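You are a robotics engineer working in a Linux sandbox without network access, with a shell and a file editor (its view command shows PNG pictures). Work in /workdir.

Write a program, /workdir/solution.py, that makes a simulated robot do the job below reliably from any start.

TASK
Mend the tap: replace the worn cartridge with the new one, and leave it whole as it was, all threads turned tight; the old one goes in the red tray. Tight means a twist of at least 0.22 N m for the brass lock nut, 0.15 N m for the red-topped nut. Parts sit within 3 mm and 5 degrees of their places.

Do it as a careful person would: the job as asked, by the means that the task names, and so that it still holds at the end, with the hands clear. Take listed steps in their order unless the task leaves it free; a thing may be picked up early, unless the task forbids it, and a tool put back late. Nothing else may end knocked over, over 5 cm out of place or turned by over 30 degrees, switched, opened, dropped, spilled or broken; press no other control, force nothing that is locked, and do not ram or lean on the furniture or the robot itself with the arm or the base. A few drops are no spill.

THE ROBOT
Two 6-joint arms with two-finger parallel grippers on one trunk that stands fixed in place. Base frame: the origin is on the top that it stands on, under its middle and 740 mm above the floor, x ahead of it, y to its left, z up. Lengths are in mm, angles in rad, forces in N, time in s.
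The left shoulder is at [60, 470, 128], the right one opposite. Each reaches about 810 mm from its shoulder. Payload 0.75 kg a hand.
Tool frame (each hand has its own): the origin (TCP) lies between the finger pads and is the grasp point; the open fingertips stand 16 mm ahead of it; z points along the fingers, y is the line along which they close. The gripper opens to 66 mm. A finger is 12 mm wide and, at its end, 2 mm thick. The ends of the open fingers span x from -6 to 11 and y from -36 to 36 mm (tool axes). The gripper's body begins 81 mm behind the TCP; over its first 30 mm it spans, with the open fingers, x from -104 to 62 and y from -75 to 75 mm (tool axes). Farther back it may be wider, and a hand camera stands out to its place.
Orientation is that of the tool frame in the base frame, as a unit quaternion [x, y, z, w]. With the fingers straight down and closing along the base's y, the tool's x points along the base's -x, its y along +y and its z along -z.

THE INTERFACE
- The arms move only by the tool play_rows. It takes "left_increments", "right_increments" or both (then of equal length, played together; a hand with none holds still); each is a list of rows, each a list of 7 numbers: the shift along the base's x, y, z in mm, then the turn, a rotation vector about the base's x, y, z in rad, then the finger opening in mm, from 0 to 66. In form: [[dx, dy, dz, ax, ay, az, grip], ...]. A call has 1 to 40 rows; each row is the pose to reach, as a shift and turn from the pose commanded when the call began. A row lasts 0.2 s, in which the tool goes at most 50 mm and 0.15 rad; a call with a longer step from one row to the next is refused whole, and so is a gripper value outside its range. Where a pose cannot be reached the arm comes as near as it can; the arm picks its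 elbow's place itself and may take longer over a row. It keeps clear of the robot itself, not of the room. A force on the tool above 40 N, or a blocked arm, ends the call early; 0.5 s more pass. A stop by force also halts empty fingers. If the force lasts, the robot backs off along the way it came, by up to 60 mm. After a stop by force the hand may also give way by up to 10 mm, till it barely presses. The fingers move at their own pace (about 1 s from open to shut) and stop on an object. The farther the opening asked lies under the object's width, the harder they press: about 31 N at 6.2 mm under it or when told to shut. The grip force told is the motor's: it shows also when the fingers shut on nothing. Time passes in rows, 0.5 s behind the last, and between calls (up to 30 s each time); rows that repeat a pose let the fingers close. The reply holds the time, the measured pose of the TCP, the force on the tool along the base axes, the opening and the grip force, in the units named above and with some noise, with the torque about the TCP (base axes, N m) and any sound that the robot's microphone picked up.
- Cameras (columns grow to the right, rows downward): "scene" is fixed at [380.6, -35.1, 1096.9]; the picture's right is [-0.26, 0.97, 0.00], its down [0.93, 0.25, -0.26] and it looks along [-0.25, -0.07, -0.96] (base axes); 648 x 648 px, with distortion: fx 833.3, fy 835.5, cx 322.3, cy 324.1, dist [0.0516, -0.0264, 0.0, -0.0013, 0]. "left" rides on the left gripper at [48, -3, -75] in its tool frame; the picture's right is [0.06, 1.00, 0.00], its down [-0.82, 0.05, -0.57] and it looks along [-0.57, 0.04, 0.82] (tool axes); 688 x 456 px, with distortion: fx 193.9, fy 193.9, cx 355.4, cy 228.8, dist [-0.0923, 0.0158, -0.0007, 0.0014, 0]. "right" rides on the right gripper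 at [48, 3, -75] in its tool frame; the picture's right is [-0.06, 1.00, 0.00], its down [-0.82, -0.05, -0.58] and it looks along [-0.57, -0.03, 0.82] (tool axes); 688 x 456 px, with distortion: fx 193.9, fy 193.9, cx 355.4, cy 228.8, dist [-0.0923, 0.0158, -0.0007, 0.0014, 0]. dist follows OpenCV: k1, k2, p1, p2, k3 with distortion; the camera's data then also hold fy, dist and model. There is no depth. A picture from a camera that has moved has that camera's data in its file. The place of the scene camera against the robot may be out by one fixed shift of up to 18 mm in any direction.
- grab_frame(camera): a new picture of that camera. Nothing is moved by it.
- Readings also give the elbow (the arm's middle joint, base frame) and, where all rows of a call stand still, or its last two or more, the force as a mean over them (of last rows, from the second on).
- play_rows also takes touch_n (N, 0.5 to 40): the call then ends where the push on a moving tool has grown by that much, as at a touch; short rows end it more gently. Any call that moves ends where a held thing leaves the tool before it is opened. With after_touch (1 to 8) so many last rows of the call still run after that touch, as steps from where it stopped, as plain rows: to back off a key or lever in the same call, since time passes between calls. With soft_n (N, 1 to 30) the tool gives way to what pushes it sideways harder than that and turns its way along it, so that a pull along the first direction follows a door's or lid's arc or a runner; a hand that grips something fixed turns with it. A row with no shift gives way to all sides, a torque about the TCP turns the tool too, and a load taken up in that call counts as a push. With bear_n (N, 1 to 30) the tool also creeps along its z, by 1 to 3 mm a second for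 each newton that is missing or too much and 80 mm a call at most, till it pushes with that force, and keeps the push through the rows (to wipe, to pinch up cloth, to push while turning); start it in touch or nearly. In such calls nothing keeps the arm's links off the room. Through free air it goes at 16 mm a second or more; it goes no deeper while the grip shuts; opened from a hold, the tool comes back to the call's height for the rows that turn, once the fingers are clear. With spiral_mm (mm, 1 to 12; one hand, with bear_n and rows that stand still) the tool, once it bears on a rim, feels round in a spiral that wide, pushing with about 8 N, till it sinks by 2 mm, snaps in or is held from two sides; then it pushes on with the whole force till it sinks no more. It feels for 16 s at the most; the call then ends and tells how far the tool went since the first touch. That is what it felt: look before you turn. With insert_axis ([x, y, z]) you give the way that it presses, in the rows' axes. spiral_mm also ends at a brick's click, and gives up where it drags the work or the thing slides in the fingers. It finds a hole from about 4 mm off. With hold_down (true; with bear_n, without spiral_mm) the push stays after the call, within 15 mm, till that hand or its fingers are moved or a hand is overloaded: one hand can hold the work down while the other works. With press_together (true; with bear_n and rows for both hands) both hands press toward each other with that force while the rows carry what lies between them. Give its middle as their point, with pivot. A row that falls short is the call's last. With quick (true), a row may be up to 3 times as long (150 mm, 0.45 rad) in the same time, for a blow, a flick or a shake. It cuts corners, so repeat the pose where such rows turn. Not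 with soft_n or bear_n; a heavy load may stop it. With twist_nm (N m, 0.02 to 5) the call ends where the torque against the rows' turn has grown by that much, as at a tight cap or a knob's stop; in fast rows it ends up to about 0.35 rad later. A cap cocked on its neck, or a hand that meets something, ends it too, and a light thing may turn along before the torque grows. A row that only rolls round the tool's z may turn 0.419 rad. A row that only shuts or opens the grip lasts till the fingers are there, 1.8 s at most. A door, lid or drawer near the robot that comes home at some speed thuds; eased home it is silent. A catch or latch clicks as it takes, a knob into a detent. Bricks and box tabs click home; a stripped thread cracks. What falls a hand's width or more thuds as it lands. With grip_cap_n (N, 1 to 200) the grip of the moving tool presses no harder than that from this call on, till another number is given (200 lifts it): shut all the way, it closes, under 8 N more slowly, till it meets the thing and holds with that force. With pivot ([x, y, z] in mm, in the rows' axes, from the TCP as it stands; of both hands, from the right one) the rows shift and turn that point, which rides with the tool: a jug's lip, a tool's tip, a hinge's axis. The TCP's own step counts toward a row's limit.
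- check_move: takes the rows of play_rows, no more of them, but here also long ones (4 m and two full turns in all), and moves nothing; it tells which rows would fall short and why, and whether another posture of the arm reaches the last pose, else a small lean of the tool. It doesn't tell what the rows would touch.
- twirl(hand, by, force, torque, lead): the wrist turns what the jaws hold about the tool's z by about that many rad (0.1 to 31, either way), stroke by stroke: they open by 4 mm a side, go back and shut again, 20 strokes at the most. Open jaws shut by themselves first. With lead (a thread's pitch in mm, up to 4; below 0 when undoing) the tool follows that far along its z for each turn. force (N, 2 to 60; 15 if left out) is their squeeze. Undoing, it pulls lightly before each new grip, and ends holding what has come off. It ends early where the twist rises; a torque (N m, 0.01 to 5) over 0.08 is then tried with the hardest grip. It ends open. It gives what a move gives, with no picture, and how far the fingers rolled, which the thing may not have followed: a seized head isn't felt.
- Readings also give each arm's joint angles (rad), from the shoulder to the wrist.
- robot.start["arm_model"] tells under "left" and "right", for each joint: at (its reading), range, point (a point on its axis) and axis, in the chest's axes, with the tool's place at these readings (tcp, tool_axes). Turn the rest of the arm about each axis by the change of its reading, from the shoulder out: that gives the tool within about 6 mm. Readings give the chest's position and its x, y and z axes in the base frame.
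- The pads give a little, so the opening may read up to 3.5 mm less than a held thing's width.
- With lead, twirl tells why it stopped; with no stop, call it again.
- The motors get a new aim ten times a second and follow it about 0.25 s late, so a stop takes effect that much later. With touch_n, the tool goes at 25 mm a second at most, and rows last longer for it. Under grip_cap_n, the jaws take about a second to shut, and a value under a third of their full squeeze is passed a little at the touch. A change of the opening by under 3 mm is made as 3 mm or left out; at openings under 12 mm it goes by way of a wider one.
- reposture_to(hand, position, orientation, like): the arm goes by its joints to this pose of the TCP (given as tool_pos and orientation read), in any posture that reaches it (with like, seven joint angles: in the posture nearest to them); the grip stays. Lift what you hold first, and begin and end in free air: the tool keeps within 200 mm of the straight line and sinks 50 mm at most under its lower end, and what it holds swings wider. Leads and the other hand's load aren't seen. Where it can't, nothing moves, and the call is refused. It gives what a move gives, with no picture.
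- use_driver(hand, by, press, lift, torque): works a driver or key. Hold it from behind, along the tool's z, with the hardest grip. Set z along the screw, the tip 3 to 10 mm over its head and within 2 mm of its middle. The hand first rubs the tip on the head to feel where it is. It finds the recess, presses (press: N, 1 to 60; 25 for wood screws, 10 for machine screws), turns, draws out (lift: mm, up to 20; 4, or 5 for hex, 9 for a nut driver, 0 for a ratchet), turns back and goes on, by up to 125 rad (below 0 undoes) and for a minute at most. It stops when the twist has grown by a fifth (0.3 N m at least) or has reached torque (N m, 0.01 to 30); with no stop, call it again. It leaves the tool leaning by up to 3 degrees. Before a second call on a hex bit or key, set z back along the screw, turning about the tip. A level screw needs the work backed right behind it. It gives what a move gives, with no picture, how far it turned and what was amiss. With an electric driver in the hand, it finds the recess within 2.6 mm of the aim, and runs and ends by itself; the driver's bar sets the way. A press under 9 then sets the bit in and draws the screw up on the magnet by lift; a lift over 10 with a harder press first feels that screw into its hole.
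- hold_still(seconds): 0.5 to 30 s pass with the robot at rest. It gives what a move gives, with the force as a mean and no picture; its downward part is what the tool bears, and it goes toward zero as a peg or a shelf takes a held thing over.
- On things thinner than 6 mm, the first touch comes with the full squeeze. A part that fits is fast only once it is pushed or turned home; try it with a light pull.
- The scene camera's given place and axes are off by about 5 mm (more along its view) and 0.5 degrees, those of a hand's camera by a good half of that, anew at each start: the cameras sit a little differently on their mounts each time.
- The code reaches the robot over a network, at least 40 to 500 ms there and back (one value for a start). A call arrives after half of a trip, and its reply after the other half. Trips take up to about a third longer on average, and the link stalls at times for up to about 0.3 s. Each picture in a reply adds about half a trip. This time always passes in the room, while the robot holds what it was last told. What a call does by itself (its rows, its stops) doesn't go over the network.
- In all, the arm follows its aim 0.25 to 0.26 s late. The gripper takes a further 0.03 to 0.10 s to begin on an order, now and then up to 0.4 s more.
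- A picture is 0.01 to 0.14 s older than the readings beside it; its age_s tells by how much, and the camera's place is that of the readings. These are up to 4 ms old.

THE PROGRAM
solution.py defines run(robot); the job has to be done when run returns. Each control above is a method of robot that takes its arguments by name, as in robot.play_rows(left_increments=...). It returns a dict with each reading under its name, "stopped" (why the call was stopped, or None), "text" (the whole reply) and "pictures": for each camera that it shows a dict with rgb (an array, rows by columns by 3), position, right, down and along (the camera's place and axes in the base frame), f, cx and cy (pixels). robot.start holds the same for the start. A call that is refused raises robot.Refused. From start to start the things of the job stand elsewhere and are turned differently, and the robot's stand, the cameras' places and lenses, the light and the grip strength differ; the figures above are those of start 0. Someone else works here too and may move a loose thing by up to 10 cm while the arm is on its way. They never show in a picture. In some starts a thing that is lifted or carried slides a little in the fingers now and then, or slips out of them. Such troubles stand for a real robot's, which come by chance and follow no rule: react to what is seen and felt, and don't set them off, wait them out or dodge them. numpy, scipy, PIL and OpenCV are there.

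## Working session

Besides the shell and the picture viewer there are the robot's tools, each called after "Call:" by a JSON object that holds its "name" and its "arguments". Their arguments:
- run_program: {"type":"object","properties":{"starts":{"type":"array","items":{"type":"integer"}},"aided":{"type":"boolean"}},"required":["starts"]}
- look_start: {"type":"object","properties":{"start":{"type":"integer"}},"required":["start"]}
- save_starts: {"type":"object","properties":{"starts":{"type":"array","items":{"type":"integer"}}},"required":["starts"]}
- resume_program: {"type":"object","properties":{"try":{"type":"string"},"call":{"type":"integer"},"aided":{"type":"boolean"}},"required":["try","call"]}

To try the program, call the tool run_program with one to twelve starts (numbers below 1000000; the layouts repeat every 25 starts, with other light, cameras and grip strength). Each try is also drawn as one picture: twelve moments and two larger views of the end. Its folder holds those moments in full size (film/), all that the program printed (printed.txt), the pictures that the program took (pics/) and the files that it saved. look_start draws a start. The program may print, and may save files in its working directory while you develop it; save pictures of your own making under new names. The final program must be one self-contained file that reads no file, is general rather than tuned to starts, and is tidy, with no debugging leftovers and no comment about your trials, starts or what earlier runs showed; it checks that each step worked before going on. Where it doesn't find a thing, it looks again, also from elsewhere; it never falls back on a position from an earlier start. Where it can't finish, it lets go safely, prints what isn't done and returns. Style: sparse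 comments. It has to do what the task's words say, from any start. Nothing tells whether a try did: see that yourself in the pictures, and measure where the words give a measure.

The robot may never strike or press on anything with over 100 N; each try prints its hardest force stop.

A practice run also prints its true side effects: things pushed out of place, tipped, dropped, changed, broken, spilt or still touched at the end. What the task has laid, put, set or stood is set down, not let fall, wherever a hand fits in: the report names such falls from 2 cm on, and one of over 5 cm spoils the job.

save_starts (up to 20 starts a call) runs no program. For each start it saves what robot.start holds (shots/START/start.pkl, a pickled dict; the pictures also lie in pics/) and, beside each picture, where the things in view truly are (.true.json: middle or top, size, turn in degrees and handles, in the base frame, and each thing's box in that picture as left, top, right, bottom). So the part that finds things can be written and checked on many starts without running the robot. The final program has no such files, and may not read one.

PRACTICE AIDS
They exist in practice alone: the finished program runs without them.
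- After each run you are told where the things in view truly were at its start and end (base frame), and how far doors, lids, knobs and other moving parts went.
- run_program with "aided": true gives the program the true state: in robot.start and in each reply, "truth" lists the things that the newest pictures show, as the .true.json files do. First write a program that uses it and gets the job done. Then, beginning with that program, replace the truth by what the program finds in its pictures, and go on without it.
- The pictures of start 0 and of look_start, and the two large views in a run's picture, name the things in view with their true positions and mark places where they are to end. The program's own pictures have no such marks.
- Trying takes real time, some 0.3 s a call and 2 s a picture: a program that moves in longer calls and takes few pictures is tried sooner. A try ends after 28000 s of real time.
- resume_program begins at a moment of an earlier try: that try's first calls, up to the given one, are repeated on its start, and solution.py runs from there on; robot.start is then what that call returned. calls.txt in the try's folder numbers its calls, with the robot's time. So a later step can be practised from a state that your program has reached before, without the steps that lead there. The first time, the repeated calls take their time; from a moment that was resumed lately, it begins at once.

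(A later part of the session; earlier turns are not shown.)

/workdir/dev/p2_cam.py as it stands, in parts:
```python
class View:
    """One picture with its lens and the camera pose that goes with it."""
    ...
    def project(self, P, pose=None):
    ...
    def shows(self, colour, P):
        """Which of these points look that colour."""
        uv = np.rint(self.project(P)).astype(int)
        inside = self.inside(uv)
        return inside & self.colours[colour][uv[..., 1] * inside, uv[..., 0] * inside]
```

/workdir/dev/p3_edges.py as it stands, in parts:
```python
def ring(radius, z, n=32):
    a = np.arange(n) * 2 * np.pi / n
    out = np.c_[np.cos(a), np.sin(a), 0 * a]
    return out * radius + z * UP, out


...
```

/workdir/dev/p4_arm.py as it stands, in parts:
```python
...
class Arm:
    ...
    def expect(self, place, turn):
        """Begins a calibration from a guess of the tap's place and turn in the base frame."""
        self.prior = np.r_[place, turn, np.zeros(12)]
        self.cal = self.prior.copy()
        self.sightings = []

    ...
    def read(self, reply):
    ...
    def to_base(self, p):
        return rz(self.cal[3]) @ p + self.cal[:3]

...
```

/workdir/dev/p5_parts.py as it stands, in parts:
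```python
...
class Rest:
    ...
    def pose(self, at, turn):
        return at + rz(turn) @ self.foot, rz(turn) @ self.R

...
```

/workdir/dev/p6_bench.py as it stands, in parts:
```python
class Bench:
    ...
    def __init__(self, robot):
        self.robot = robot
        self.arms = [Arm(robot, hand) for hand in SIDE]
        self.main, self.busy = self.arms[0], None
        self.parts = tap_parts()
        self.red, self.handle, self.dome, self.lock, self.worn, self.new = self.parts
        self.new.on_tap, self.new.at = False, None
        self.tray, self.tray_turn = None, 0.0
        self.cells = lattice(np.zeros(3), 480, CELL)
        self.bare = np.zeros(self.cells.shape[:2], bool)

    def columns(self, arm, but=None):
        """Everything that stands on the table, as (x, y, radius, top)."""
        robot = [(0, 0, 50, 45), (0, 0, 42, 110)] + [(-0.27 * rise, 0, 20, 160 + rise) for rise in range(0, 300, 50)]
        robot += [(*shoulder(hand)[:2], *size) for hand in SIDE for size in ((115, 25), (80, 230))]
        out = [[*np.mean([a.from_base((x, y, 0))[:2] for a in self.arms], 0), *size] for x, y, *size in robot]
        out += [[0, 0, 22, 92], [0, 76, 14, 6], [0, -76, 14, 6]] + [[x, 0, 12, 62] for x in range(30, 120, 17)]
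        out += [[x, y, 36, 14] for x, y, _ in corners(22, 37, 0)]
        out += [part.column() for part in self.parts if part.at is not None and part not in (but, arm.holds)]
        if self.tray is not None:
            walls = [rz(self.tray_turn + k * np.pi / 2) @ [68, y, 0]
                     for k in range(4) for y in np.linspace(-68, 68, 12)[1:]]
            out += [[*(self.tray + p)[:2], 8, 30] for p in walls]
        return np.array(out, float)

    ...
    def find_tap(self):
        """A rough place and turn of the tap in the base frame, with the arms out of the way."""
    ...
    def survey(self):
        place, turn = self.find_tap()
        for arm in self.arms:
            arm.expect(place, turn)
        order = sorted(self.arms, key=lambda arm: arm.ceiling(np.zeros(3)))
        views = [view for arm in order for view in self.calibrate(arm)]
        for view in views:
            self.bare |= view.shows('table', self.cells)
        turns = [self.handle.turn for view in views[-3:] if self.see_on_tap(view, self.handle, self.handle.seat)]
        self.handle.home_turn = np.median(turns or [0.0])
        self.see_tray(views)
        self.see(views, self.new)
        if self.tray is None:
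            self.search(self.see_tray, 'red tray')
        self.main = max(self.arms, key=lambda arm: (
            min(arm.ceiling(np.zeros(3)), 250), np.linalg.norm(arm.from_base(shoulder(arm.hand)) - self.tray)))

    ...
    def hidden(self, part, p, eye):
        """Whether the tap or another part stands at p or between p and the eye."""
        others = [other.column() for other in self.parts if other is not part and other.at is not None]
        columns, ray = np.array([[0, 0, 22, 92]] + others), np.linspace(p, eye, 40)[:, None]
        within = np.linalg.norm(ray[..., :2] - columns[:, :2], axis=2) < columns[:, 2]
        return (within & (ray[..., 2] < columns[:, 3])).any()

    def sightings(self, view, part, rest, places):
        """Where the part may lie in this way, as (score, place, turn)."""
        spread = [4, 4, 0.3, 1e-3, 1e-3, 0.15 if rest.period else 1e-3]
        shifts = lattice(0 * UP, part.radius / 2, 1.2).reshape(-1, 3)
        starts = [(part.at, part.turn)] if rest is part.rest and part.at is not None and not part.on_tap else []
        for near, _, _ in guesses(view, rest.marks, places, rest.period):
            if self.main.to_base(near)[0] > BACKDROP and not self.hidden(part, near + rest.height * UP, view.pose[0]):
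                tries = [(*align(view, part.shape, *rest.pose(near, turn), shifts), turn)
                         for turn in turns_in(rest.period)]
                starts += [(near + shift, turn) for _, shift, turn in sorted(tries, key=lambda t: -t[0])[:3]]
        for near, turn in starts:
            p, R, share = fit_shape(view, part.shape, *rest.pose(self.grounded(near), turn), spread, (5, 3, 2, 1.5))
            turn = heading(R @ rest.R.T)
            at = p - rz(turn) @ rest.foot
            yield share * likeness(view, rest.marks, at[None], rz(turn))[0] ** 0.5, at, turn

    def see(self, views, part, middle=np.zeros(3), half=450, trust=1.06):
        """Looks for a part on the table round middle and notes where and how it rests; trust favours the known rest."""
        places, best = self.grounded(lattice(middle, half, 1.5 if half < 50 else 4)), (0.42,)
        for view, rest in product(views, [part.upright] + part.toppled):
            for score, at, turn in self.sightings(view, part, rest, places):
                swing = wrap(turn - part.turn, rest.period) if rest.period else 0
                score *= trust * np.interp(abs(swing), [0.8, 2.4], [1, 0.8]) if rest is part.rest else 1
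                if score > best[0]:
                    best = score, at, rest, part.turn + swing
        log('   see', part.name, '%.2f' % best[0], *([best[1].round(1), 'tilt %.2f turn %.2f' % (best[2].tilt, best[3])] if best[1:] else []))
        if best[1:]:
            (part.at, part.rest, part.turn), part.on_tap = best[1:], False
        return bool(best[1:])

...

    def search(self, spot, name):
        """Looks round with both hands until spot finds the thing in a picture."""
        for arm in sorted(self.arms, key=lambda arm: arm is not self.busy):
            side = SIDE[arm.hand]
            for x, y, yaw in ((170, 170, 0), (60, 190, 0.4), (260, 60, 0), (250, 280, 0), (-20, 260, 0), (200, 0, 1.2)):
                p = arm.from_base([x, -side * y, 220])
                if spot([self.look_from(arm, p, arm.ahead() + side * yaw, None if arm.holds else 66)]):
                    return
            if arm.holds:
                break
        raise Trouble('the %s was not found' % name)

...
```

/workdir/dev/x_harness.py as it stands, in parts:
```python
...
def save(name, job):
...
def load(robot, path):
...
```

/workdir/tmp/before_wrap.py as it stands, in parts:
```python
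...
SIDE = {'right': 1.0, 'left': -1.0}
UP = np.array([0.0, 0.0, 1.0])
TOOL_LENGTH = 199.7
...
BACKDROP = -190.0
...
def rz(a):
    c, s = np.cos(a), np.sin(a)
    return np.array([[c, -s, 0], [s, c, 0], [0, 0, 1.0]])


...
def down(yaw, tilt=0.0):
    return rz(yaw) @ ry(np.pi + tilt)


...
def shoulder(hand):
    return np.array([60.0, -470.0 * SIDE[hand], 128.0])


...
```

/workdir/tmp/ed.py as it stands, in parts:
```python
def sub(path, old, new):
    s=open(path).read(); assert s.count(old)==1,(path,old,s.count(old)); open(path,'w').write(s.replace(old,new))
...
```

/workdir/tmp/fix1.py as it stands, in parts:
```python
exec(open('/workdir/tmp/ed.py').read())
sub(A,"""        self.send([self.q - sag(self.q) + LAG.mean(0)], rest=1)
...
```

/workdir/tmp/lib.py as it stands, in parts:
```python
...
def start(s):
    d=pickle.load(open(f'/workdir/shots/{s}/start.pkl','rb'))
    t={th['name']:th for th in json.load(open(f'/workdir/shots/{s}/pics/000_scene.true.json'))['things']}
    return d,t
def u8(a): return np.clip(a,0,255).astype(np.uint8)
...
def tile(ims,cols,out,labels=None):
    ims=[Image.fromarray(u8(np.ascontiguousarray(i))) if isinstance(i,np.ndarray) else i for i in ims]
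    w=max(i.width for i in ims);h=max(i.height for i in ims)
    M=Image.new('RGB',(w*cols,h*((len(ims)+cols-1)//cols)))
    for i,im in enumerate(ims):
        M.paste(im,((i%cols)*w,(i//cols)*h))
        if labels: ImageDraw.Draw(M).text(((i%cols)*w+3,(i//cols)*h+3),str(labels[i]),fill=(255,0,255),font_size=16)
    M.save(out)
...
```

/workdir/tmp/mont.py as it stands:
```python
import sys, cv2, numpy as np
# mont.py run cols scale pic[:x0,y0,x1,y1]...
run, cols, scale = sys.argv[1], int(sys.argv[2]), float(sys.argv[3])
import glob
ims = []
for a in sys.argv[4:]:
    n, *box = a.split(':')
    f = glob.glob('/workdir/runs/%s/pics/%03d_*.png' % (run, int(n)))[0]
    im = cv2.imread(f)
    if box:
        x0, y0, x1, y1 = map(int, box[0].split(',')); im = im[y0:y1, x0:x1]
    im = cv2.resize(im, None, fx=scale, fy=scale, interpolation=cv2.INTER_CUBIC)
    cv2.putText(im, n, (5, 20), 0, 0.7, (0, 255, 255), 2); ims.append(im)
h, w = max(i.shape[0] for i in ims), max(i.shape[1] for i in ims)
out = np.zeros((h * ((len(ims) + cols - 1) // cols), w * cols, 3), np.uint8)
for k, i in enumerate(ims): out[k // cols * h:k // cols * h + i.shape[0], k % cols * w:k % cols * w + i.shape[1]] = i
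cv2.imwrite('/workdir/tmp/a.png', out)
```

```bash
cd /workdir; python3 tmp/mont.py 067_start324 3 0.62 124_right 142_right 145_right 149_right 151_right 154_right 156_right 159_right 162_right; cat tmp/recal.py; cat dev/x_harness.py; cat dev/e24.py; cat dev/e26.py
```

```text
exec(open('/workdir/tmp/lib.py').read())
log = lambda *a: None
def pic(run, n):
    f = glob.glob('/workdir/runs/%s/pics/%03d_*.png' % (run, n))[0]
    d = json.load(open(f[:-3] + 'json')); d['rgb'] = np.array(Image.open(f).convert('RGB'))
    return d, f.split('_')[-1][:-4]
def look(job, run, n, opening=66.0):
    d, hand = pic(run, n)
    arm = [a for a in job.arms if a.hand == hand][0]
    v = View(d); R = v.pose[1] @ arm.mount[1].T
    v.q = ik(hand, v.pose[0] - R @ arm.mount[0], R); v.opening = opening
    v.pose = arm.camera(v.q); arm.view = v; arm.q = v.q; v.arm = arm; v.call = n
    return v
def recal(run, place, groups):
    job = Job(Fake(pickle.load(open('/workdir/shots/0/start.pkl', 'rb'))))
    allv = []
    for a in job.arms: a.expect(np.array(place, float), 0.0)
    for group in groups:
        vs = []
        for n in group:
            v = look(job, run, n); arm = v.arm
            if not vs:
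                found = spot_tap(v, np.zeros(3), 140)
                arm.expect(arm.to_base(found[0]) * [1, 1, 0], wrap(arm.cal[3] + found[1]))
            arm.sight_fingers(v); print(n, arm.sight_tap(v), end='; '); vs.append(v)
        for v in vs: v.pose = arm.camera(v.q)
        print(arm.hand, arm.cal[:3], np.degrees(arm.cal[3:10]).round(1)); allv += vs
    for v in allv: job.bare |= v.shows('table', job.cells)
    job.see_tray(allv); job.see(allv, job.new)
    return job


import pickle, os, time, copy, traceback
np.set_printoptions(precision=2, suppress=True, linewidth=200)
VIEWS, STATE = [], dict(label='', log=None)

class Counted:
    def __init__(self, robot, n=0):
        self._r, self.n, self.start, self.Refused = robot, n, robot.start, robot.Refused
    def inject(self, k):
        job, plan = STATE.get('job'), STATE.get('plan', {})
        arm = job and job.busy
        if not arm or not arm.holds or STATE['k'] not in plan or not any(w in callers(9) for w in ('move', 'lower')): return False
        rows = k[arm.hand + '_increments']
        n = plan[STATE['k']]
        if n >= len(rows):
            plan[STATE['k']] -= len(rows); return False
        del plan[STATE['k']]
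        rows += [list(rows[-1]) for _ in range(4)]
        for row in rows[n:n + 2]: row[6] = min(66.0, arm.opening + 7)
        del rows[min(n + 4, 40):]
        log('  INJECT', arm.holds.name, callers(5), 'from', arm.place().round(), 'row', n)
        return True
    def __getattr__(self, name):
        f = getattr(self._r, name)
        def call(*a, **k):
            self.n += 1
            STATE.setdefault('t0', time.time())
            if self.n > 1700 or time.time() - STATE['t0'] > 2600: raise SystemError('budget')
            cut = name == 'play_rows' and self.inject(k)
            r = f(*a, **k)
            if cut: r['stopped'] = 'injected slip'
            if name == 'grab_frame': STATE['truth'] = r.get('truth')
            return r
        return call

def log(*a):
    if STATE['log'] is None: STATE['log'] = open('log.txt', 'w')
    print(*a, file=STATE['log'], flush=True)

def light(view):
    return {k: v for k, v in view.__dict__.items() if k not in ('rgb', 'tint', 'colours', 'grain')}

def callers(most=3):
    import sys
    f, out = sys._getframe(2), []
    while f and len(out) < most:
        if f.f_code.co_name not in ('play', 'wrapped', '<genexpr>', '<lambda>', '<listcomp>'): out.append(f.f_code.co_name)
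        f = f.f_back
    return '<'.join(out)

def instrument():
    send, look, fit = Arm.send, Arm.look, fit_shape
    def wrapped(arm, *a, **k):
        try: return send(arm, *a, **k)
        finally:
            p, R = arm.tool(); r, h = arm.reply, arm.hand
            extra = [l for l in r['text'].split('\n') if not l.startswith(('left_', 'right_', 'chest', 't:', 'stopped')) and 'joints allow' not in l]
            log('#%d t=%.0f %s %-28s p=%s tilt=%s yaw=%.2f open=%.1f gf=%.0f F=%s Mz=%.2f dev=%s %s %s' % (arm.robot.n, r['t'], h[0], callers(), np.round(p, 1), np.round(np.degrees(R[:2, 2]), 1), arm.yaw(), arm.opening,
                r[h + '_grip_force'], np.round(arm.force, 1), arm.torque[2], np.round((arm.aim + sag(arm.q) - arm.q) * 1e3).astype(int), r['stopped'] or '', extra or ''))
            extra = [l[:90] for l in extra if 'stops so far' not in l and l not in ('heard: pop', 'heard: snap', 'heard: thud')]
            if r['stopped'] not in (None, 'injected slip') or extra: print('  #%d %s %s %s' % (arm.robot.n, callers(), r['stopped'] or '', extra or ''))
    Arm.send = wrapped
    def looked(arm):
        v = look(arm); v.call, v.hand, v.label = arm.robot.n, arm.hand, STATE['label'] + ' ' + callers()
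        VIEWS.append(dict(light(v), cal=arm.cal.copy(), truth=STATE.get('truth')))
        pickle.dump(VIEWS, open('views.pkl', 'wb'))
        log('#%d LOOK %s' % (arm.robot.n, v.label), [(t['name'][:9], t['centre'], t['yaw'], t['tilt']) for t in STATE.get('truth') or [] if 'centre' in t] or '')
        return v
    Arm.look = looked
    def fitted(view, shape, p, R, *a):
        out = fit(view, shape, p, R, *a)
        log('     fit', callers(), 'from', np.round(p, 1), 'to', np.round(out[0], 1), np.round(np.degrees(rotv(out[1])), 1), '%.2f' % out[2])
        return out
    globals()['fit_shape'] = fitted

def save(name, job):
    st = copy.copy(job); st.robot = None; st.arms = []
    for a in job.arms:
        b = copy.copy(a); b.robot = None; b.reply = None; b.sightings = []; st.arms.append(b)
        if job.main is a: st.main = b
        if job.busy is a: st.busy = b
    def plain(o):
        return dict({k: v for k, v in o.__dict__.items() if k not in ('shape', 'marks', 'thread', 'holds', 'robot', 'reply', 'sightings', 'view', 'rest', 'upright', 'toppled')}, **({'rest_k': ([o.upright] + o.toppled).index(o.rest)} if hasattr(o, 'rest') else {}))
    pickle.dump(dict(n=job.robot.n, arms=[plain(a) for a in job.arms], parts=[plain(p) for p in job.parts], tray=job.tray, tray_turn=job.tray_turn, bare=job.bare,
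        main=job.arms.index(job.main), busy=job.arms.index(job.busy) if job.busy else None), open(name + '.pkl', 'wb'))

def load(robot, path):
    d = pickle.load(open(path, 'rb'))
    robot.start.setdefault('arm_model', pickle.load(open('/workdir/shots/0/start.pkl', 'rb'))['arm_model'])
    job = Job(Counted(robot, d['n']))
    for a, s in zip(job.arms, d['arms']): a.__dict__.update(s)
    for p, s in zip(job.parts, d['parts']): p.__dict__.update({k: s[k] for k in ('at', 'turn', 'axis', 'home_turn', 'on_tap', 'held')})
    for p, s in zip(job.parts, d['parts']): p.rest = ([p.upright] + p.toppled)[s.get('rest_k', 0)]
    job.tray, job.bare, job.main, job.busy = d['tray'], d['bare'], job.arms[d['main']], None if d['busy'] is None else job.arms[d['busy']]
    job.tray_turn = d.get('tray_turn')
    if job.tray_turn is None:
        seen = [t for v in pickle.load(open(os.path.dirname(path) + '/views.pkl', 'rb'))[:12] for t in v['truth'] or [] if t['name'] == 'red tray']
        job.tray_turn = np.radians(seen[0]['yaw']) if seen else 0.0
    return job

def drive(robot, resume=None, first=0, last=10, plan=None, skip=False, lost=None):
    instrument(); t0 = time.time()
    job = load(robot, resume) if resume else Job(Counted(robot))
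    STATE.update(job=job, plan=plan or {}, k=-1)
    try:
        if lost:
            for a in job.arms: a.read(robot.start); a.aim = a.felt_aim(); a.grip = a.opening
            job.busy = [a for a in job.arms if a.hand == lost[0]][0]; job.robot.n = lost[1]; STATE['label'] = 'lost'
            job.busy.look()
            STATE['lost'] = Slipped('lost') if lost[2:] and lost[2] else Mishap('lost')
        if not resume:
            STATE['label'] = 'survey'; job.survey()
            for a in job.arms: log(a.hand, a.cal[:3], np.degrees(a.cal[3:10]).round(1), a.cal[10:13].round(1), 'n', len(a.sightings), 'rms %.2f' % np.sqrt(np.mean(np.clip(a.misfit(a.cal)[16:], -3, 3) ** 2)))
            log('main', job.main.hand, 'tray', job.main.to_base(job.tray).round(), 'new', None if job.new.at is None else job.main.to_base(job.new.at).round())
        for k, (step, part) in enumerate(job.steps()):
            if not first <= k < last: continue
            save('s%d' % k, job)
            STATE['label'] = '%s %s' % (step.__name__, part.name); log('====', k, STATE['label']); n = job.robot.n
            STATE['k'] = k
            def first_lost(part, step=step):
                if STATE.get('lost'): raise STATE.pop('lost')
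                return step(part)
            try: job.carry_out(first_lost, part)
            except Trouble as e:
                if not skip: raise
                print('SKIPPED', STATE['label'], repr(e)); part.at, part.on_tap = None, False
                if job.busy: job.busy.holds = None
                continue
            if not plan: print('%d %-22s from call %3d  t=%.0f real=%.0f at=%s axis=%s' % (k, STATE['label'], n, job.busy.reply['t'], time.time() - t0, None if part.at is None else part.at.round(1), part.axis[:2].round(1)))
        save('s%d' % last, job); print('end at call', job.robot.n)
        if last == 10: job.stand_down()
    except Exception as e:
        print('FAILED at call', job.robot.n, repr(e)); print(traceback.format_exc()[-900:] if not isinstance(e, Trouble) else '')


def run(robot):
    import re
    found = []
    for line in open('/workdir/tmp/cases.txt'):
        name, call = line.split()[:2]; call = int(call); k = None
        for l in open('/workdir/runs/%s/log.txt' % name):
            if l.startswith('===='): k = int(l.split()[1])
            m = re.match(r'#%d t=(\d+) (\w)' % call, l)
            if m: found.append((abs(float(open('/workdir/runs/%s/calls.txt' % name).readlines()[call - 1].split()[1]) - robot.start['t']), name, call, k, {'r': 'right', 'l': 'left'}[m[2]], 'slipped' in line)); break
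    gap, name, call, k, hand, slipped = min(found)
    print('CASE', name, call, k, hand, gap)
    drive(robot, '/workdir/runs/%s/s%d.pkl' % (name, k), k, k + 1, lost=(hand, call, slipped))


def run(robot):
    drive(robot, '/workdir/runs/065_start275/s8.pkl', 8, 9)Traceback (most recent call last):
  File "/workdir/tmp/mont.py", line 8, in <module>
    f = glob.glob('/workdir/runs/%s/pics/%03d_*.png' % (run, int(n)))[0]
                                                             ~~~^^^
ValueError: invalid literal for int() with base 10: '124_right'
```

View /workdir/tmp/a.png

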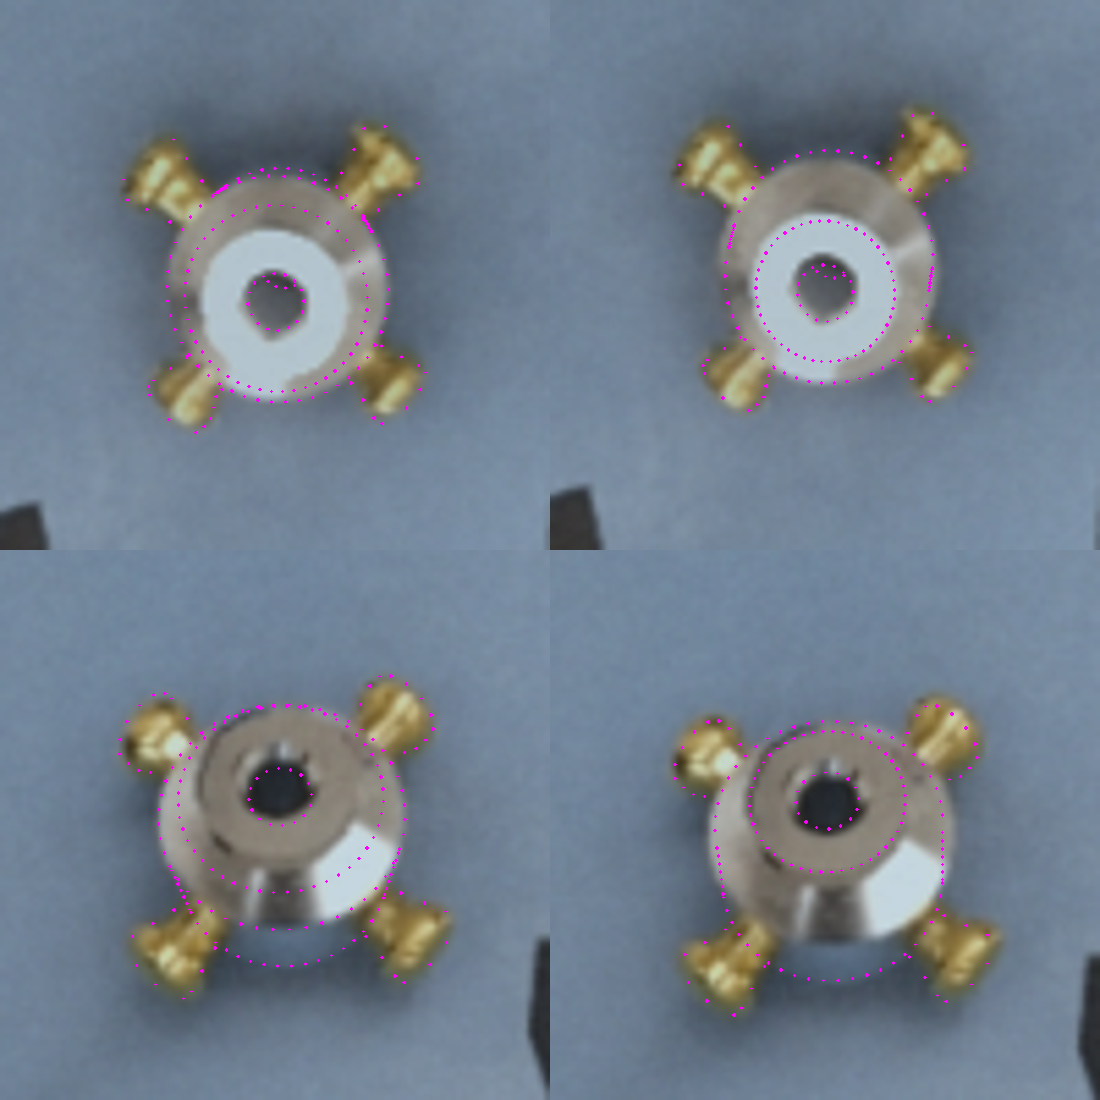

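```bash
cd /workdir; python3 tmp/mont.py 067_start324 3 0.66 124 142 145 149 151 154 156 159 162; cat runs/067_start324/printed.txt | head -20; sed -n 100,118p runs/067_start324/calls.txt
```

```text
the cross handle slipped in the fingers
Stopped: the cross handle was not found
Not done: strip the cross handle, strip the dome cover, strip the lock nut, scrap the worn cartridge, fit the new cartridge, fit the lock nut, fit the dome cover, fit the cross handle, fit the red-topped nut
100 171.7 s play_rows
101 172.9 s play_rows
102 174.1 s play_rows
103 175.3 s play_rows
104 176.7 s play_rows
105 178.2 s play_rows
106 180.4 s play_rows
107 183.5 s play_rows
108 185.7 s play_rows
109 186.7 s play_rows
110 188.3 s play_rows
111 191.0 s play_rows
112 192.2 s play_rows
113 194.6 s play_rows
114 194.7 s grab_frame
115 198.3 s play_rows
116 199.5 s play_rows
117 199.6 s grab_frame
118 219.3 s play_rows
```

View /workdir/tmp/a.png

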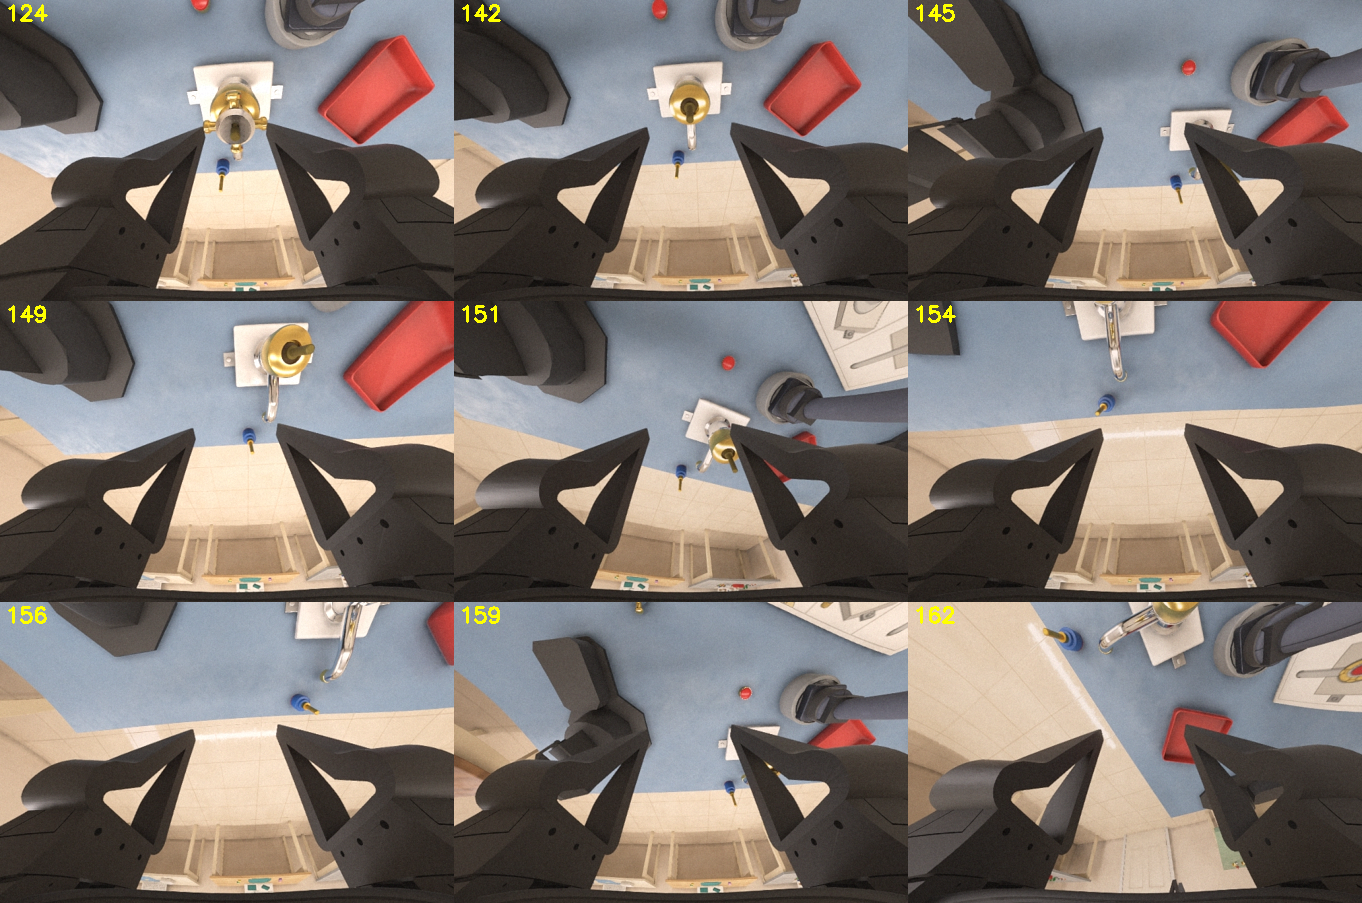

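```bash
cd /workdir; cp solution.py bak/final_1253.py; cat tmp/lib.py; python3 -c "
from PIL import Image
im=Image.open('runs/067_start324/film/11_366s.png'); print(im.size); im.resize((1100,1100), Image.LANCZOS).save('tmp/a.png')"; cat runs/067_start324/pics/003_scene.json | head -c 900
```

```text
import pickle,sys,json,glob,os
from PIL import Image, ImageDraw
for _f in sorted(glob.glob('/workdir/dev/p[0-9]*.py')): exec(open(_f).read())
np.set_printoptions(precision=2,suppress=True,linewidth=200)
def start(s):
    d=pickle.load(open(f'/workdir/shots/{s}/start.pkl','rb'))
    t={th['name']:th for th in json.load(open(f'/workdir/shots/{s}/pics/000_scene.true.json'))['things']}
    return d,t
def u8(a): return np.clip(a,0,255).astype(np.uint8)
def ortho(v,c,z,half,res=0.25,pose=None):
    g=np.arange(-half,half,res)
    X,Y=np.meshgrid(g,g,indexing='ij')
    P=np.stack([X+c[0],Y+c[1],0*X+z],-1)
    uv=v.project(P,pose).astype(np.float32)
    return u8(cv2.remap(v.rgb,uv[...,0],uv[...,1],cv2.INTER_CUBIC))
def tile(ims,cols,out,labels=None):
    ims=[Image.fromarray(u8(np.ascontiguousarray(i))) if isinstance(i,np.ndarray) else i for i in ims]
    w=max(i.width for i in ims);h=max(i.height for i in ims)
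    M=Image.new('RGB',(w*cols,h*((len(ims)+cols-1)//cols)))
    for i,im in enumerate(ims):
        M.paste(im,((i%cols)*w,(i//cols)*h))
        if labels: ImageDraw.Draw(M).text(((i%cols)*w+3,(i//cols)*h+3),str(labels[i]),fill=(255,0,255),font_size=16)
    M.save(out)
def zoom(v,box,sc,pts=(),lines=()):
    x0,y0,x1,y1=[int(b) for b in box]
    im=Image.fromarray(u8(v.rgb if hasattr(v,'rgb') else v)).crop((x0,y0,x1,y1)).resize((int((x1-x0)*sc),int((y1-y0)*sc)),Image.BICUBIC)
    d=ImageDraw.Draw(im)
    for uv,col in pts:
        for u,w in np.reshape(uv,(-1,2)):
            x,y=(u-x0+.5)*sc,(w-y0+.5)*sc
            d.ellipse((x-1.2,y-1.2,x+1.2,y+1.2),fill=col)
    for uv,col in lines:
        d.line([((u-x0+.5)*sc,(w-y0+.5)*sc) for u,w in uv],fill=col)
    return im
def side(v,c,z0,z1,half,res=0.2,pose=None,grid=10):
    p=(pose or v.pose)[0]
    n=np.array([c[0]-p[0],c[1]-p[1],0.]);n/=np.linalg.norm(n);t=np.array([n[1],-n[0],0])
    Z,A=np.meshgrid(np.arange(z1,z0,-res),np.arange(-half,half,res),indexing='ij')
    P=np.array([c[0],c[1],0.])+A[...,None]*t+Z[...,None]*UP
    uv=v.project(P,pose).astype(np.float32)
    im=Image.fromarray(u8(cv2.remap(v.rgb,uv[...,0],uv[...,1],cv2.INTER_CUBIC))); dr=ImageDraw.Draw(im)
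    for z in range(int(np.ceil(z0/grid))*grid,z1+1,grid):
        dr.text((0,(z1-z)/res-5),str(z),fill=(255,0,0))
        for a in range(-half//grid*grid,half+1,grid):
            x,y=(a+half)/res,(z1-z)/res
            dr.rectangle((x-1,y-1,x,y),fill=(255,0,0) if a else (0,255,0))
    return im
class Fake:
    Refused=Exception
    def __init__(s,start): s.start=start
def replay_view(arm,pic,reply):
    arm.read(reply); arm.robot.grab_frame=lambda camera:{'pictures':{camera:pic}}
    return arm.look()
exec(open('/workdir/dev/x_harness.py').read())
def views(run): return [mkview(d) for d in pickle.load(open(f'/workdir/runs/{run}/views.pkl','rb'))]
def getjob(run,k=0):
    d=pickle.load(open('/workdir/shots/0/start.pkl','rb'))
    return load(Fake(d),f'/workdir/runs/{run}/s{k}.pkl')
def views(run,sel=None):
    out=[]
    D=pickle.load(open(f'/workdir/runs/{run}/views.pkl','rb'))
    F=[f for f in sorted(glob.glob(f'/workdir/runs/{run}/pics/*.png'),key=lambda f:int(os.path.basename(f).split('_')[0])) if 'scene' not in f and not os.path.basename(f).startswith('000')]
    F=F[len(F)-len(D):] if len(F)>=len(D) else F
    for d,f in zip(D,F):
        if sel and not sel(d): continue
        d['rgb']=np.array(Image.open(f).convert('RGB')); d['file']=f
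        v=View.__new__(View); v.__dict__.update(d); v.develop(v.rgb.astype(np.float32)); out.append(v)
    return out
def mk(d):
    v=View.__new__(View); v.__dict__.update(d); v.develop(np.array(Image.open(d['file']).convert('RGB')).astype(np.float32)); return v
(640, 400)
{"position": [441.0, 201.3, 1074.1], "right": [-0.7912, 0.6115, 0.0], "down": [0.5564, 0.7199, -0.4149], "along": [-0.2537, -0.3282, -0.9099], "f": 700.2, "cx": 322.3, "cy": 324.1, "fy": 701.9, "dist": [0.0516, -0.0264, 0.0, -0.0013, 0], "model": "radial", "age_s": 0.029}
```

View /workdir/tmp/a.png

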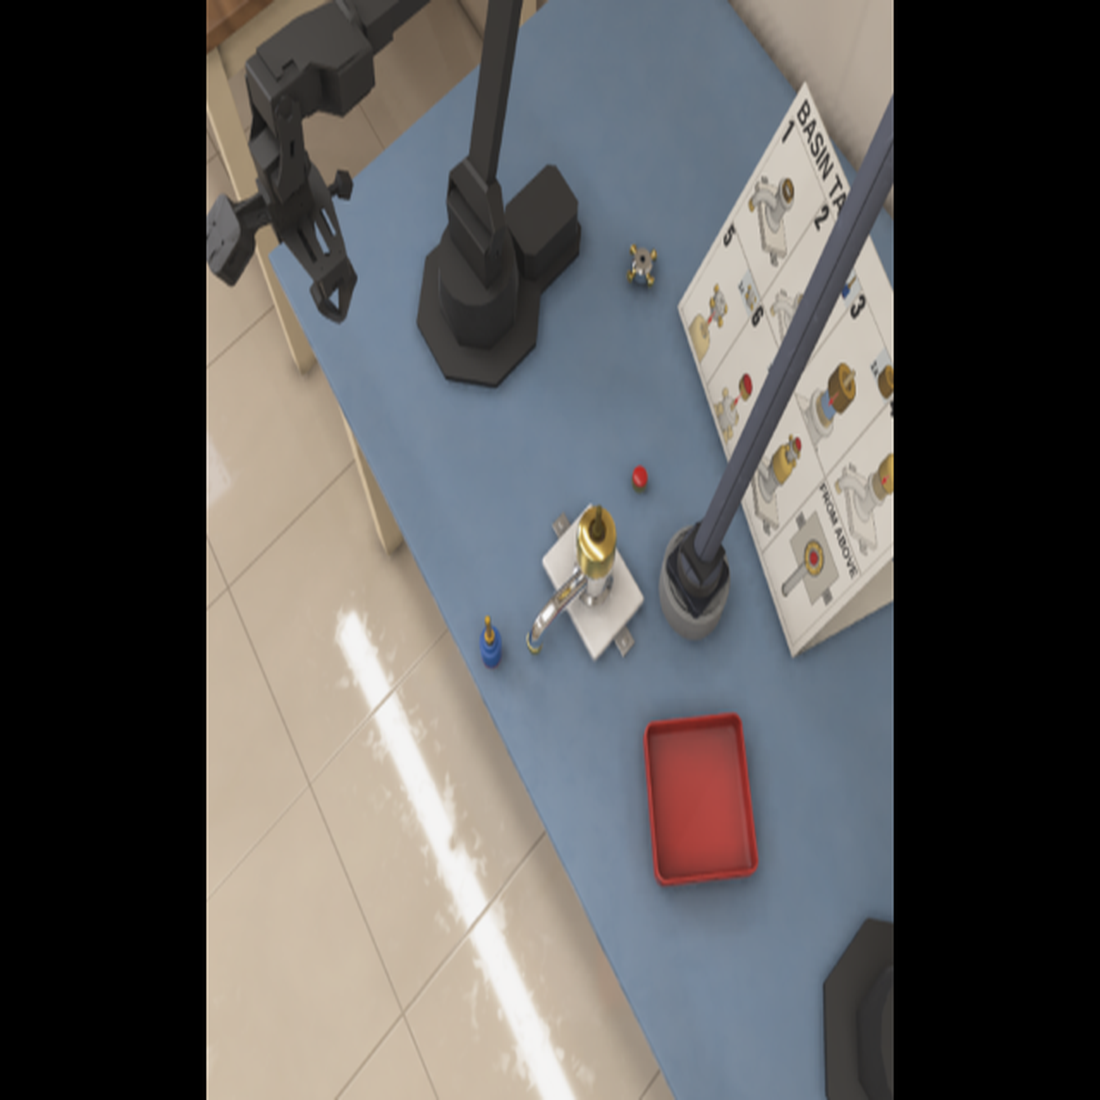

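```bash
cd /workdir; cat > tmp/t1.py <<'EOF'
exec(open('/workdir/tmp/lib.py').read())
ims=[];labels=[]
import re
seen={}
for f in sorted(glob.glob('/workdir/runs/0[4-6]*_start*/pics/003_scene.png')):
    s=int(re.search(r'start(\d+)',f)[1])
    seen[s%25]=f
for k in sorted(seen):
    f=seen[k]
    d=json.load(open(f[:-3]+'json')); d['rgb']=np.array(Image.open(f).convert('RGB'))
    v=View(d)
    g=np.arange(-450,450,3.0); h=np.arange(-650,650,3.0)
    X,Y=np.meshgrid(g,h,indexing='ij')
    uv=v.project(np.stack([X,Y,0*X],-1)).astype(np.float32)
    im=u8(cv2.remap(v.rgb,uv[...,0],uv[...,1],cv2.INTER_LINEAR)).copy()
    im[int((-190+450)/3)]=(255,0,255); im[150,::3]=(0,255,0); im[::3,int(650/3)]=(0,255,0)
    ims.append(im); labels.append(k)
tile(ims[:20],4,'/workdir/tmp/a.png',labels[:20])
print(labels)
EOF
python3 tmp/t1.py
```

```text
[0, 5, 6, 7, 8, 10, 13, 17, 18, 19, 20, 21, 22, 24]
```

View /workdir/tmp/a.png

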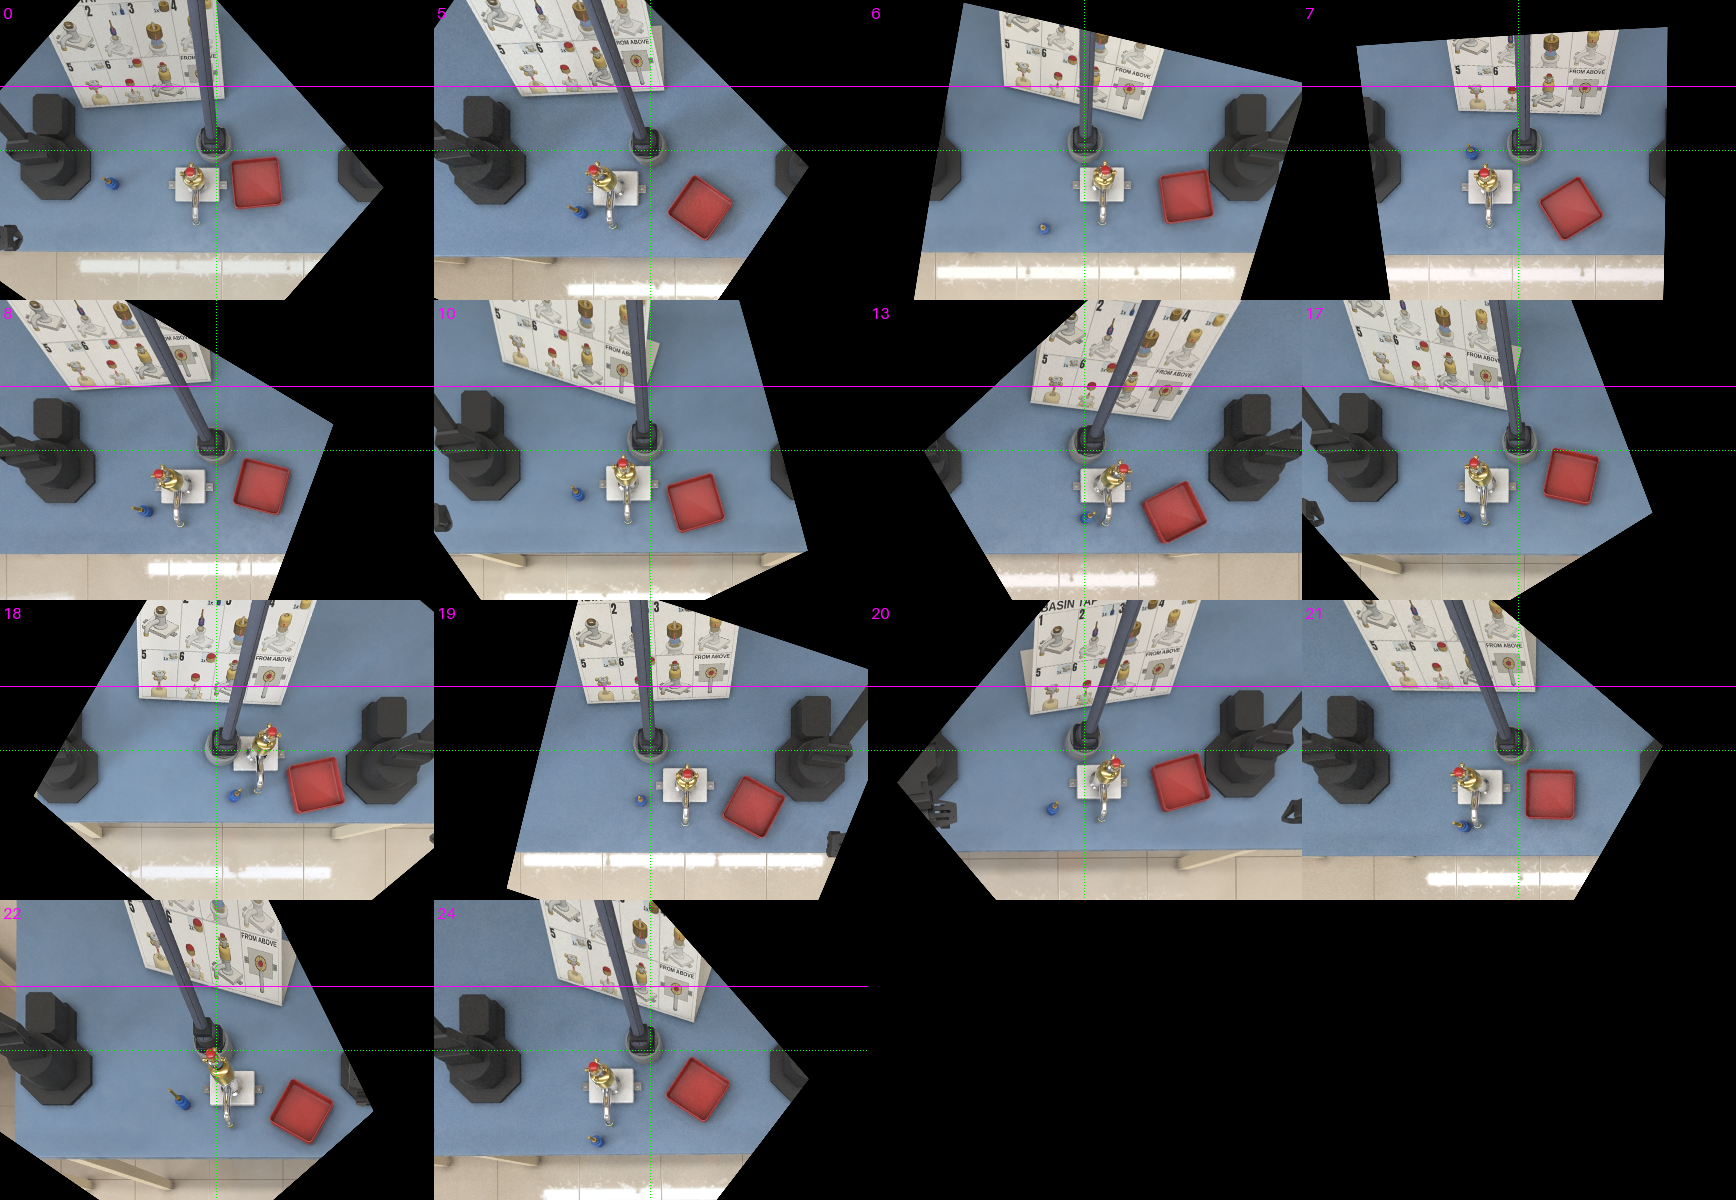

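```bash
cd /workdir; cat tmp/ed.py; grep -ln "recal" tmp/*.py; ls -t tmp/*.py | head -8; grep -n "BACKDROP" dev/*.py; python3 - <<'EOF'
import pickle
d=pickle.load(open('shots/0/start.pkl','rb'))
print(d['arm_model']['right']['range'])
EOF
```

```text
def sub(path, old, new):
    s=open(path).read(); assert s.count(old)==1,(path,old,s.count(old)); open(path,'w').write(s.replace(old,new))
def block(path, a, b, new):
    s=open(path).read(); i=s.index(a); j=s.index(b,i) if b else len(s); open(path,'w').write(s[:i]+new+s[j:])
B,J,A,P,H='dev/p6_bench.py','dev/p7_job.py','dev/p4_arm.py','dev/p5_parts.py','dev/x_harness.py'
tmp/recal.py
tmp/t2.py
tmp/t1.py
tmp/wrap.py
tmp/before_wrap.py
tmp/t4.py
tmp/t3.py
tmp/t2.py
tmp/recal.py
tmp/mont.py
dev/p0_const.py:23:BACKDROP = -190.0
dev/p6_bench.py:57:        if arm.to_base(back - TOOL_LENGTH * down(yaw, tilt)[:, 2])[0] < BACKDROP:
dev/p6_bench.py:246:            if self.main.to_base(near)[0] > BACKDROP and not self.hidden(part, near + rest.height * UP, view.pose[0]):
[[-3.05433, 3.05433], [-1.81514, 1.22173], [0.0, 0.0], [0.03491, 3.10669], [-3.05433, 3.05433], [-1.8326, 2.19911], [-3.05433, 3.05433]]
```

```bash
cd /workdir; for f in $(grep -ln "recal" tmp/*.py | grep -v recal.py | head -3); do echo "## $f"; cat $f; done; cat mk.sh; cat dev/e21.py
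```

```text
## tmp/t2.py
exec(open('/workdir/tmp/recal.py').read())
run = '060_start313'
job = recal(run, (115, 50, 0), [(7, 11, 14, 18, 22), (29, 32, 36, 40, 44, 48)])
job.robot.n = 0; save('/workdir/tmp/j313', job)
d = job.dome; ims = []
for n in 172, 175, 188:
    v = look(job, run, n); print(n, v.arm.place())
    out = []
    for tilt in (1.0, 1.2, 1.4, 1.6):
        for turn in (1.5, 1.75, 2.0):
            R0 = rz(turn) @ ry(tilt); p0 = np.array([-4, 22, 145.]) - 20 * R0[:, 2]
            p, R, s = fit_shape(v, d.shape, p0, R0, [3, 3, 2, .15, .15, 1e-3], (6, 4, 2.5, 1.5))
            t = np.arctan2(R[1, 2], R[0, 2])
            out.append((s, likeness(v, d.marks, p[None], R)[0], (p @ rz(t)).round(1), np.arccos(R[2, 2]), t, p, R))
    out.sort(key=lambda o: -o[0])
    for o in out[:3]: print('  %.2f %.2f' % o[:2], o[2], '%.2f %.2f' % o[3:5])
    _, uv, _ = traced(v, d.shape, *out[0][5:]); c = uv.mean(0)
    ims.append(zoom(v, (c[0] - 70, c[1] - 70, c[0] + 70, c[1] + 70), 3.5, [(uv, 'magenta')]))
tile(ims, 3, '/workdir/tmp/a.png')
#!/bin/bash
cd /workdir; cat dev/p[0-9]*.py dev/x_harness.py "${1:-dev/e20.py}" > solution.py; python3 -c "import ast;ast.parse(open('solution.py').read())"


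def run(robot):
    rng = np.random.default_rng(int(abs(robot.start['right_tool_pos'][0] * 10 + robot.start['left_tool_pos'][1] * 1000)) + 1)
    drive(robot, plan={k: int(rng.integers(3, 9) if rng.random() < 0.5 else rng.integers(9, 36)) for k in range(10) if rng.random() < 0.55}, skip=True)
```

```bash
cd /workdir; python3 - <<'EOF'
exec(open('/workdir/tmp/ed.py').read())
sub(B, """        if arm.to_base(back - TOOL_LENGTH * down(yaw, tilt)[:, 2])[0] < BACKDROP:
""", """        if tilt and arm.to_base(back - TOOL_LENGTH * down(yaw, tilt)[:, 2])[0] < BACKDROP:
""")
sub(B, """            if self.main.to_base(near)[0] > BACKDROP and not self.hidden(part, near + rest.height * UP, view.pose[0]):
""", """            if not self.hidden(part, near + rest.height * UP, view.pose[0]):
""")
sub(B, """        robot += [(*shoulder(hand)[:2], *size) for hand in SIDE for size in ((115, 25), (80, 230))]
""", """        for x, y, _ in map(shoulder, SIDE):
            robot += [(x, y, 115, 25), (x, y, 80, 230), (x - 135, y, 70, 80)]
""")
sub(B, """        self.tray, self.tray_turn = None, 0.0
""", """        self.landmark, self.tray, self.tray_turn = None, None, 0.0
""")
sub(B, """        place, turn = self.find_tap()
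        for arm in self.arms:
            arm.expect(place, turn)
""", """        self.landmark, turn = self.find_tap()
        for arm in self.arms:
            arm.expect(self.landmark, turn)
""")
sub(B, """    def sightings(self, view, part, rest, places):
""", """    def off_card(self, view, part, places):
        \"\"\"Those places that are not on the instruction card behind the robot, whose drawings look like the parts.\"\"\"
        behind = places @ rz(self.main.cal[3])[0] + self.main.cal[0] < -60
        around = places[behind, None] + ring(part.radius + 20, 0, 12)[0]
        return np.vstack([places[~behind], places[behind][view.shows('table', around).mean(1) > 0.3]])

    def sightings(self, view, part, rest, places):
""")
s=open(B).read(); i=s.index("    def see(self, views"); print(s[i:i+1500])
i=s.index("    def search(self"); print(s[i:i+900])
EOF
```

```text
    def see(self, views, part, middle=np.zeros(3), half=450, trust=1.06):
        """Looks for a part on the table round middle and notes where and how it rests; trust favours the known rest."""
        places, best = self.grounded(lattice(middle, half, 1.5 if half < 50 else 4)), (0.42,)
        for view, rest in product(views, [part.upright] + part.toppled):
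            for score, at, turn in self.sightings(view, part, rest, places):
                swing = wrap(turn - part.turn, rest.period) if rest.period else 0
                score *= trust * np.interp(abs(swing), [0.8, 2.4], [1, 0.8]) if rest is part.rest else 1
                if score > best[0]:
                    best = score, at, rest, part.turn + swing
        log('   see', part.name, '%.2f' % best[0], *([best[1].round(1), 'tilt %.2f turn %.2f' % (best[2].tilt, best[3])] if best[1:] else []))
        if best[1:]:
            (part.at, part.rest, part.turn), part.on_tap = best[1:], False
        return bool(best[1:])

    def see_on_tap(self, view, part, highest):
        """Looks for a part on the tap's axis, from its seat up to this height, and notes where it is."""
        spread = [1.2, 1.2, 2, 1e-3, 1e-3, 0.1 if part.period else 1e-3]
        fits = [fit_shape(view, part.shape, part.axis + z * UP, rz(turn), spread)
                for z in np.arange(part.seat, max(highest, part.seat) + 1, 4) for turn in turns_in(part.period)]
        likes = [likeness(view, part.marks, p[None], R)[0] for p, R, _ in fits]
     
    def search(self, spot, name):
        """Looks round with both hands until spot finds the thing in a picture."""
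        for arm in sorted(self.arms, key=lambda arm: arm is not self.busy):
            side = SIDE[arm.hand]
            for x, y, yaw in ((170, 170, 0), (60, 190, 0.4), (260, 60, 0), (250, 280, 0), (-20, 260, 0), (200, 0, 1.2)):
                p = arm.from_base([x, -side * y, 220])
                if spot([self.look_from(arm, p, arm.ahead() + side * yaw, None if arm.holds else 66)]):
                    return
            if arm.holds:
                break
        raise Trouble('the %s was not found' % name)

    def free_spot(self, part, arms):
        """Bare table near the tap that all these arms reach, with room for the hand.

        The strip that both arms reach is spared for passing parts from one to the other.
        """
        room = ndi.distance_transform_
```

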